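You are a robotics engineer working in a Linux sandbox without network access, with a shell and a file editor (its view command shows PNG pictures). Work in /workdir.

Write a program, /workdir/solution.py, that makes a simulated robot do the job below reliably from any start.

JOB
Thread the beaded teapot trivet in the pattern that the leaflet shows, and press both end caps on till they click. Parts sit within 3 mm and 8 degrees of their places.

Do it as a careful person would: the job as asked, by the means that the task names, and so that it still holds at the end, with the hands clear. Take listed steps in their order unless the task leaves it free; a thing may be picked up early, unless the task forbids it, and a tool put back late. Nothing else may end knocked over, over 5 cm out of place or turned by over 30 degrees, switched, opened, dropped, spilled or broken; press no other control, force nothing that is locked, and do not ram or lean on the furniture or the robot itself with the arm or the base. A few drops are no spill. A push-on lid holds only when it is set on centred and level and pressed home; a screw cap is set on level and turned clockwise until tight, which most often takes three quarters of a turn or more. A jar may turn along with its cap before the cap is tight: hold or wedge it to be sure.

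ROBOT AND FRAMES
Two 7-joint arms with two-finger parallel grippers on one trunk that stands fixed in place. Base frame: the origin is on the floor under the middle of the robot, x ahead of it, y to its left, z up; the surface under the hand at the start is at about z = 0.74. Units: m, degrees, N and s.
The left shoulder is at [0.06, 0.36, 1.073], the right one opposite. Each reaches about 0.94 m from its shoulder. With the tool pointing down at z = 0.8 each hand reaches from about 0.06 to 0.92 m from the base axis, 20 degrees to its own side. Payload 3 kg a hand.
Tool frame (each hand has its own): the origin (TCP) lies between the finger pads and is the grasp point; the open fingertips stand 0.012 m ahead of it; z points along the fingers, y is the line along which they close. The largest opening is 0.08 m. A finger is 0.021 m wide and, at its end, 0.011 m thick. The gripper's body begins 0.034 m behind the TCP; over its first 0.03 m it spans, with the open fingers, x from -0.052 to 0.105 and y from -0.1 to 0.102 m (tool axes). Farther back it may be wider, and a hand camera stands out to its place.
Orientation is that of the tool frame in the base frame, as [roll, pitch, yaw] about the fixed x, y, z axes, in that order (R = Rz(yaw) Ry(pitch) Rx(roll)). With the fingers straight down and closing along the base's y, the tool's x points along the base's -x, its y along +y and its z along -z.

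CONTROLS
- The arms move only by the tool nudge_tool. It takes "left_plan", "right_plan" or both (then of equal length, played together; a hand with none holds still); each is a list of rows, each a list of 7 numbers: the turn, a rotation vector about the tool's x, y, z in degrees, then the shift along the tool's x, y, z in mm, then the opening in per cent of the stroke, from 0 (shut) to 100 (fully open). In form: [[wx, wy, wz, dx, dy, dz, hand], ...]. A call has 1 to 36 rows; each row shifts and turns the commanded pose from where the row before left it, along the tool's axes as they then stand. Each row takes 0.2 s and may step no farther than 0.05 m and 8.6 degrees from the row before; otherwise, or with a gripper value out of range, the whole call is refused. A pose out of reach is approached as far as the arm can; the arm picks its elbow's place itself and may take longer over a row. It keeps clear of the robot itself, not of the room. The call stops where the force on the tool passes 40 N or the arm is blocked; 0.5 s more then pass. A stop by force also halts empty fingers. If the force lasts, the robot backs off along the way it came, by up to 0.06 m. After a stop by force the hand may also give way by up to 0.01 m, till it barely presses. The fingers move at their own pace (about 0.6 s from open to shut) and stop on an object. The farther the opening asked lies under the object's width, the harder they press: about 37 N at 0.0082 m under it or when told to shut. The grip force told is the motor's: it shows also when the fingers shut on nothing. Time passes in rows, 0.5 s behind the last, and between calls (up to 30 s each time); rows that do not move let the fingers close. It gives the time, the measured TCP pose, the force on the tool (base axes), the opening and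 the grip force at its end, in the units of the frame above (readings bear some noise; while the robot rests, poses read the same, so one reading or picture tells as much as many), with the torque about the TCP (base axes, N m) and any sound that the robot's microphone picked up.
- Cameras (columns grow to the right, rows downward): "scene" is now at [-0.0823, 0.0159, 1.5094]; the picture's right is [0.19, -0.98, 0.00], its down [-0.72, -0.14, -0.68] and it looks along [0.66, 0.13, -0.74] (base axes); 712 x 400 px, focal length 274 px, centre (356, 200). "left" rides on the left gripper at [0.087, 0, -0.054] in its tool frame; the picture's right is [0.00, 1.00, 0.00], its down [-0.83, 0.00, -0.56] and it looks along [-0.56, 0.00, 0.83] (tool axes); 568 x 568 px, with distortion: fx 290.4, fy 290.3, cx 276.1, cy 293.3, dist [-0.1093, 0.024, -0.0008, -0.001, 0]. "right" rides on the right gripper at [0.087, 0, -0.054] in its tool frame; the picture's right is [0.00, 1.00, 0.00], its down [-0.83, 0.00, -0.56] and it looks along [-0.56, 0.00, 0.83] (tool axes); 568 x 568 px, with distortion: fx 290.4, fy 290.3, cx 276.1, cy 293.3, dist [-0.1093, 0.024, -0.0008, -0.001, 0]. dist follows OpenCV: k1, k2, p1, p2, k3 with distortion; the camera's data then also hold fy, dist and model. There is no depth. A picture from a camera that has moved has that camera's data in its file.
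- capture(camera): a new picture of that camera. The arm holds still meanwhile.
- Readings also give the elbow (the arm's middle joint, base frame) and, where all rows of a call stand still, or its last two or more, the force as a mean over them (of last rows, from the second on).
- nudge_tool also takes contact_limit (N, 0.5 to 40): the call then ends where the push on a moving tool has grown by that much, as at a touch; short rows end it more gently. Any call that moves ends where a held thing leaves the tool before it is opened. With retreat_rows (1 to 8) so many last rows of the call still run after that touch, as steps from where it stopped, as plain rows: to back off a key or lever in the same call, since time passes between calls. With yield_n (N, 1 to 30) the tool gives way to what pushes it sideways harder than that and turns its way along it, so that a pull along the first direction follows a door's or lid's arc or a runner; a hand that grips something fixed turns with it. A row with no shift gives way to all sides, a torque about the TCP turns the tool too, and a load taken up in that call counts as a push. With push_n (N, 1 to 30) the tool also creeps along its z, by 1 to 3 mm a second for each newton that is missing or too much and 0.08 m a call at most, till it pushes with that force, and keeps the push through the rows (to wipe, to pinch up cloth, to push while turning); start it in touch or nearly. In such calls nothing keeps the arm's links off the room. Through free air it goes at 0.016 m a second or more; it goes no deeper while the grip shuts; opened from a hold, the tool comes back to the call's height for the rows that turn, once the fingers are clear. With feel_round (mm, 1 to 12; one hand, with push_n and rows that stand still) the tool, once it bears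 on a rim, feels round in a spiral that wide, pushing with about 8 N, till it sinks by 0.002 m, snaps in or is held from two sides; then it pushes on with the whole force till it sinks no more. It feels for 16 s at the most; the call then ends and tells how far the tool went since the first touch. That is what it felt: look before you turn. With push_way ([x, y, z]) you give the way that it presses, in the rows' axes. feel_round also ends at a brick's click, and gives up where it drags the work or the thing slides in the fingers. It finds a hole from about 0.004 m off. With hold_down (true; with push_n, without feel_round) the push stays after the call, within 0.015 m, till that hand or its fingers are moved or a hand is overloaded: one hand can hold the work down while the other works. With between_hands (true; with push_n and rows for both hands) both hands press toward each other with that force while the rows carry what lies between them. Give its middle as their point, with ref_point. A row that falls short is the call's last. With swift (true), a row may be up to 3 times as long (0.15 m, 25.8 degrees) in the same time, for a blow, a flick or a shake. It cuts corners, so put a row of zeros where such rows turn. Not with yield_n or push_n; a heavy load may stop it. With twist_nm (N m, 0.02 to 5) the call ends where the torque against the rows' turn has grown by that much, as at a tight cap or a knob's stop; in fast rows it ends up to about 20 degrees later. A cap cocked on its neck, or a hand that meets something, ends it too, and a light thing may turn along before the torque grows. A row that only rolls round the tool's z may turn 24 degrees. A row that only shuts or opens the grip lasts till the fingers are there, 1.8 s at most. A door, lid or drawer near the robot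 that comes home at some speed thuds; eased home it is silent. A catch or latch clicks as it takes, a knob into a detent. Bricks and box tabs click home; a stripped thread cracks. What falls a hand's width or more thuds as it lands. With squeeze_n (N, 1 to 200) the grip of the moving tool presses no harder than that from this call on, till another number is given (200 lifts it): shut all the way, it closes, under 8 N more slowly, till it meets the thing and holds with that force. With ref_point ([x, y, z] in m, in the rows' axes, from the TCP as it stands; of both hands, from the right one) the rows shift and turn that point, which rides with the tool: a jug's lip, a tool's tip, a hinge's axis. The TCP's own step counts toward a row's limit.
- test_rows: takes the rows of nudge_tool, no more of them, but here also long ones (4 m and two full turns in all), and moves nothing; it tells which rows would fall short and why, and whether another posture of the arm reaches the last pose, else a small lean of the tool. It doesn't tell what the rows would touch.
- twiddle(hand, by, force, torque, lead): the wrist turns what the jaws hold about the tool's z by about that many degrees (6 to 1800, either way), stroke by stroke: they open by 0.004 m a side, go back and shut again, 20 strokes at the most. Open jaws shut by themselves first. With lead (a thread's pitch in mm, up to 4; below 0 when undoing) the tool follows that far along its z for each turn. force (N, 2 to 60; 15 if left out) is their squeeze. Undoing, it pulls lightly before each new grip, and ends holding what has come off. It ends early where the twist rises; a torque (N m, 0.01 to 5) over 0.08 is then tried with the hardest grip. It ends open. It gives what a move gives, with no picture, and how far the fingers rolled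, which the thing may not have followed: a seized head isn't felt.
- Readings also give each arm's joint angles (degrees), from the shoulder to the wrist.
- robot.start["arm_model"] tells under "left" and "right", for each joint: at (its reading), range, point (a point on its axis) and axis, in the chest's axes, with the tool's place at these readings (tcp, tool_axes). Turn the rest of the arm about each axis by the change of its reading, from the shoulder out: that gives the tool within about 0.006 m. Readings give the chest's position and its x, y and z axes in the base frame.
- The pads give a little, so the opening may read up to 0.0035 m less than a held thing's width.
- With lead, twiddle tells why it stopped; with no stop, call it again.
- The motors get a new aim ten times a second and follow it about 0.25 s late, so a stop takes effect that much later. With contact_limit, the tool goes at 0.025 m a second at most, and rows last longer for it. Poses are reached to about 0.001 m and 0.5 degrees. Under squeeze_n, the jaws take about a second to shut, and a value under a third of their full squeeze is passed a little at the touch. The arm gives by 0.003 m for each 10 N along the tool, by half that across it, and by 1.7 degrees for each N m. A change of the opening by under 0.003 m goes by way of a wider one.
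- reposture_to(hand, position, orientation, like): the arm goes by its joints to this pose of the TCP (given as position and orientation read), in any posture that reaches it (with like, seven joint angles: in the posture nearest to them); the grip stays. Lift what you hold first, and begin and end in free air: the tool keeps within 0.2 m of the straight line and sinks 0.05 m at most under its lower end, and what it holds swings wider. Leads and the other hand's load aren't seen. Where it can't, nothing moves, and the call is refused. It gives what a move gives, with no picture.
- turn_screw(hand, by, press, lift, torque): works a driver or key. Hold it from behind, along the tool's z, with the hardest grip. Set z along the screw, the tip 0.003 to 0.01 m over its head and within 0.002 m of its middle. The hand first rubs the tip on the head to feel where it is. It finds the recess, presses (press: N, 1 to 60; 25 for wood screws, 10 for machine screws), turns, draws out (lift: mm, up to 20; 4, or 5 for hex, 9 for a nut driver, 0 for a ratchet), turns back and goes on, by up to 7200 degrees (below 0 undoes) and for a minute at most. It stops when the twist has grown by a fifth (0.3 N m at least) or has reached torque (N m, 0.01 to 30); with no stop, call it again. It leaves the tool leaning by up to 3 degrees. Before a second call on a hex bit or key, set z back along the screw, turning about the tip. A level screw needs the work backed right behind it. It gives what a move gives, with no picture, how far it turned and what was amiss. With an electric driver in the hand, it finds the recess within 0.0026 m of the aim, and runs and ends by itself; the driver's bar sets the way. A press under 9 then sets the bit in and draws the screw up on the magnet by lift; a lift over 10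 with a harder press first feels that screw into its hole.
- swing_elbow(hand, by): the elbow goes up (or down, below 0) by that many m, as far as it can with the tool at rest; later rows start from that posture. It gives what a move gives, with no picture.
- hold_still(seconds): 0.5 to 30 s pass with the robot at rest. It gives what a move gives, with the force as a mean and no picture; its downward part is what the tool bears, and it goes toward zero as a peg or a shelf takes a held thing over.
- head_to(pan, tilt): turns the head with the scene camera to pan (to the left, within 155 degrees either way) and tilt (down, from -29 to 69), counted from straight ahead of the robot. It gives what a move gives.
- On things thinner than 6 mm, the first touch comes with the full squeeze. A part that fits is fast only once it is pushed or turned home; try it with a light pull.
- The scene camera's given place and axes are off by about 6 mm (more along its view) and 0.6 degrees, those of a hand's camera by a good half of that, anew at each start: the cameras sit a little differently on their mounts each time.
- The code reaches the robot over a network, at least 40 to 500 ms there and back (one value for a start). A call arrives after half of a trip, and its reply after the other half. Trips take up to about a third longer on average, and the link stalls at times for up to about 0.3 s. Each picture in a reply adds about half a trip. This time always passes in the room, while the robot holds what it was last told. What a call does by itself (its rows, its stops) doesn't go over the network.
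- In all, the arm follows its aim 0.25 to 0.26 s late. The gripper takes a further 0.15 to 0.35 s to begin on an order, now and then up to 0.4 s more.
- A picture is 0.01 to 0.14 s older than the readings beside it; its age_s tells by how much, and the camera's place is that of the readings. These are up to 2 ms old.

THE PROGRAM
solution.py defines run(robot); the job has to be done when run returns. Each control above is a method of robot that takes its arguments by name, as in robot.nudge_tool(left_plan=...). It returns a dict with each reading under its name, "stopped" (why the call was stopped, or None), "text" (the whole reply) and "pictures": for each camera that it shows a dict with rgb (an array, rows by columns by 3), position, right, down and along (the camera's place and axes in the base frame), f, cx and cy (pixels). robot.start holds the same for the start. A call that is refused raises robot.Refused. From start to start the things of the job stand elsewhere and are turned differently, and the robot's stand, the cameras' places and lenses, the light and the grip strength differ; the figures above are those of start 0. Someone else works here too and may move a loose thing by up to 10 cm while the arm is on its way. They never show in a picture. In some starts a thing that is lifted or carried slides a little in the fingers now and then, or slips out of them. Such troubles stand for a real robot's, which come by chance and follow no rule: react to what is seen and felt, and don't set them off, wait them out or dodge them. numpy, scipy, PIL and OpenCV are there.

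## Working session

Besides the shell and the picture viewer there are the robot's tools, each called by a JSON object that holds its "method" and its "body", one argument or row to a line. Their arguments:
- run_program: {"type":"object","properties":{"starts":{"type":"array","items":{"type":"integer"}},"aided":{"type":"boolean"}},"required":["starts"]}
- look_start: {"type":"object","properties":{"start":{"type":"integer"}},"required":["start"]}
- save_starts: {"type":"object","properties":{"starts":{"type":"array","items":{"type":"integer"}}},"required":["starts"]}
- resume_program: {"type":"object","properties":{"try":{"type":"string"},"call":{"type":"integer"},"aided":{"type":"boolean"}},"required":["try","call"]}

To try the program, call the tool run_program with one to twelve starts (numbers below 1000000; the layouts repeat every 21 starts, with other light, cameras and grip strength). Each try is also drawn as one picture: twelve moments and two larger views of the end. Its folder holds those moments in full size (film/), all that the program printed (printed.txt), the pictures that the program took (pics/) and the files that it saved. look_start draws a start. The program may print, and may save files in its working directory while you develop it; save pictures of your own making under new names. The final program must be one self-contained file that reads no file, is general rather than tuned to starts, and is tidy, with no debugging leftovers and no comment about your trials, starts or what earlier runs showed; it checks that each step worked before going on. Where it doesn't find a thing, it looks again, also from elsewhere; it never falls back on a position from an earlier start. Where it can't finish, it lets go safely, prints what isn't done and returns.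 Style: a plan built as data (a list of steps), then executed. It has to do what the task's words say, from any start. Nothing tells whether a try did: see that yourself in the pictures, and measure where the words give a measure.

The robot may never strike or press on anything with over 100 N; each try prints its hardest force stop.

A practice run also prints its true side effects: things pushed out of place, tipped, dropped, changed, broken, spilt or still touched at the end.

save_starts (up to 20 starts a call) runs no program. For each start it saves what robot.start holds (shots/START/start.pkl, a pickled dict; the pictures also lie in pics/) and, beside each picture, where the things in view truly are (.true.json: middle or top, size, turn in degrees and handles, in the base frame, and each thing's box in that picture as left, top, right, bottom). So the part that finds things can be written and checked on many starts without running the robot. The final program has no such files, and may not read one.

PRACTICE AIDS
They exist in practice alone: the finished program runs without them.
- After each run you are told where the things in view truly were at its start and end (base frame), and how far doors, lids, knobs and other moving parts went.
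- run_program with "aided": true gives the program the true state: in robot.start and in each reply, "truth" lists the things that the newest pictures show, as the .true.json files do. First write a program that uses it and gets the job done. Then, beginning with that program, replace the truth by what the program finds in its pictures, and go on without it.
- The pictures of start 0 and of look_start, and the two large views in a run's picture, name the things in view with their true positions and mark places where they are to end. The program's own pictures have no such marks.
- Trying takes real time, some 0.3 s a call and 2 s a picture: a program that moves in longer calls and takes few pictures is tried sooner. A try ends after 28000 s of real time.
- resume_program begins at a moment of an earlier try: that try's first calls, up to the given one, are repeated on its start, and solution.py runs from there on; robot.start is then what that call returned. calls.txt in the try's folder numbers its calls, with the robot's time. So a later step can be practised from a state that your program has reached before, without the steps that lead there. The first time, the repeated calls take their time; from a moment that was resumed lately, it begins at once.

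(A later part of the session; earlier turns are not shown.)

View /tmp/s3.png

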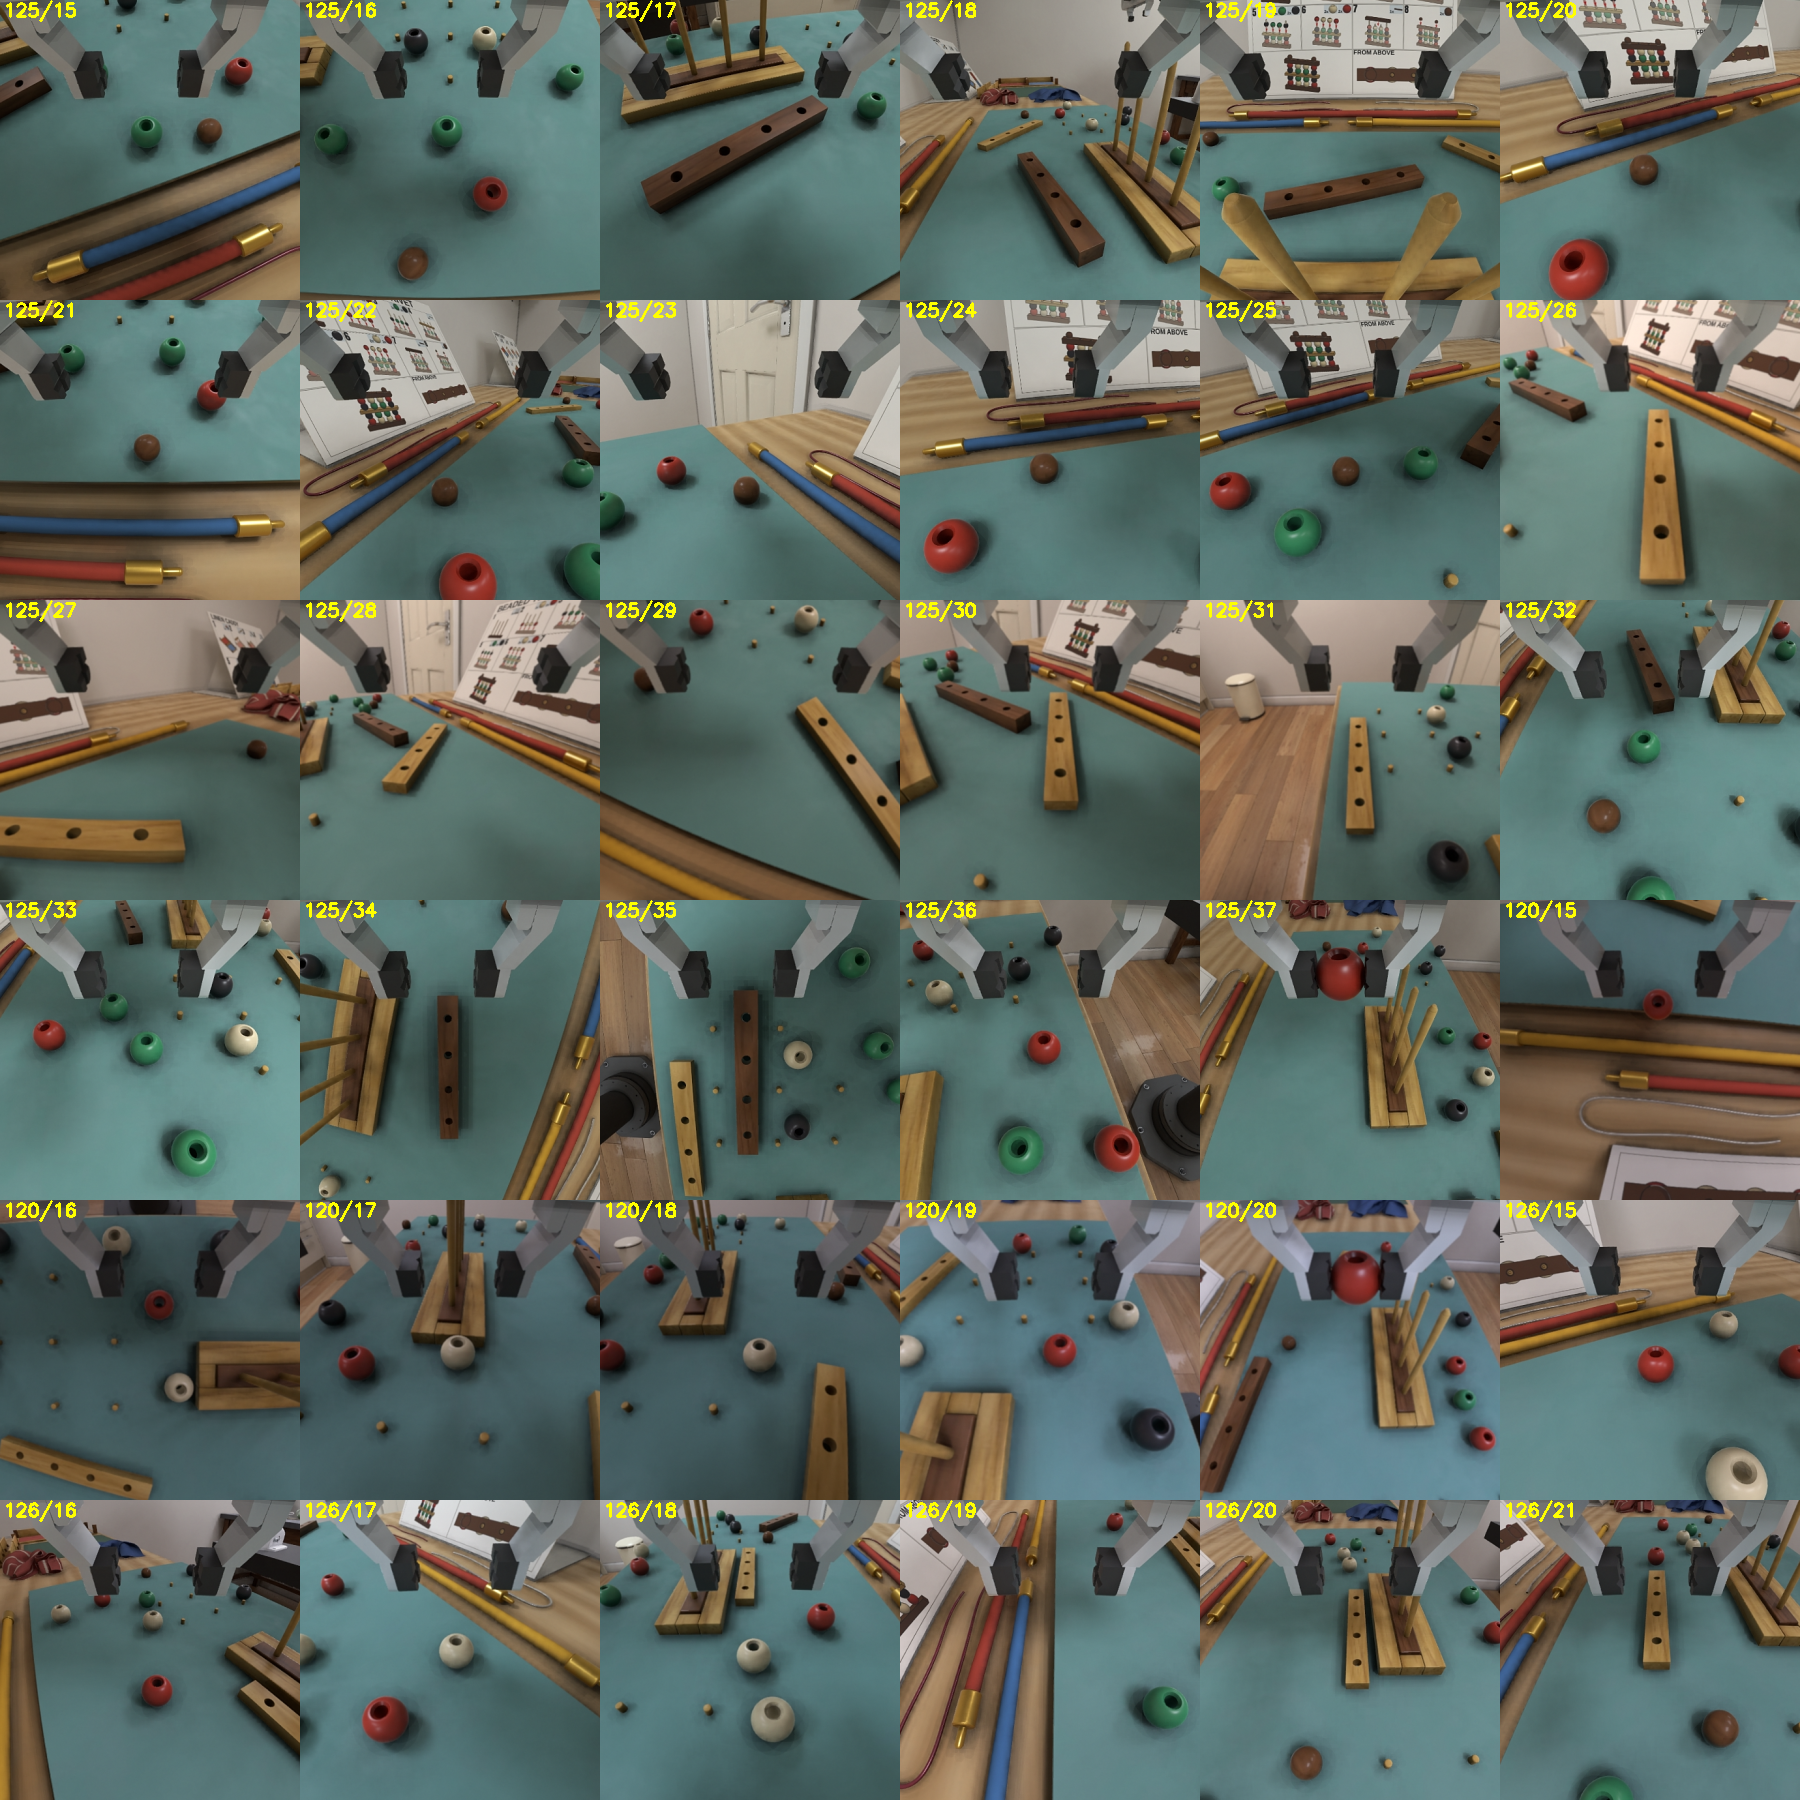

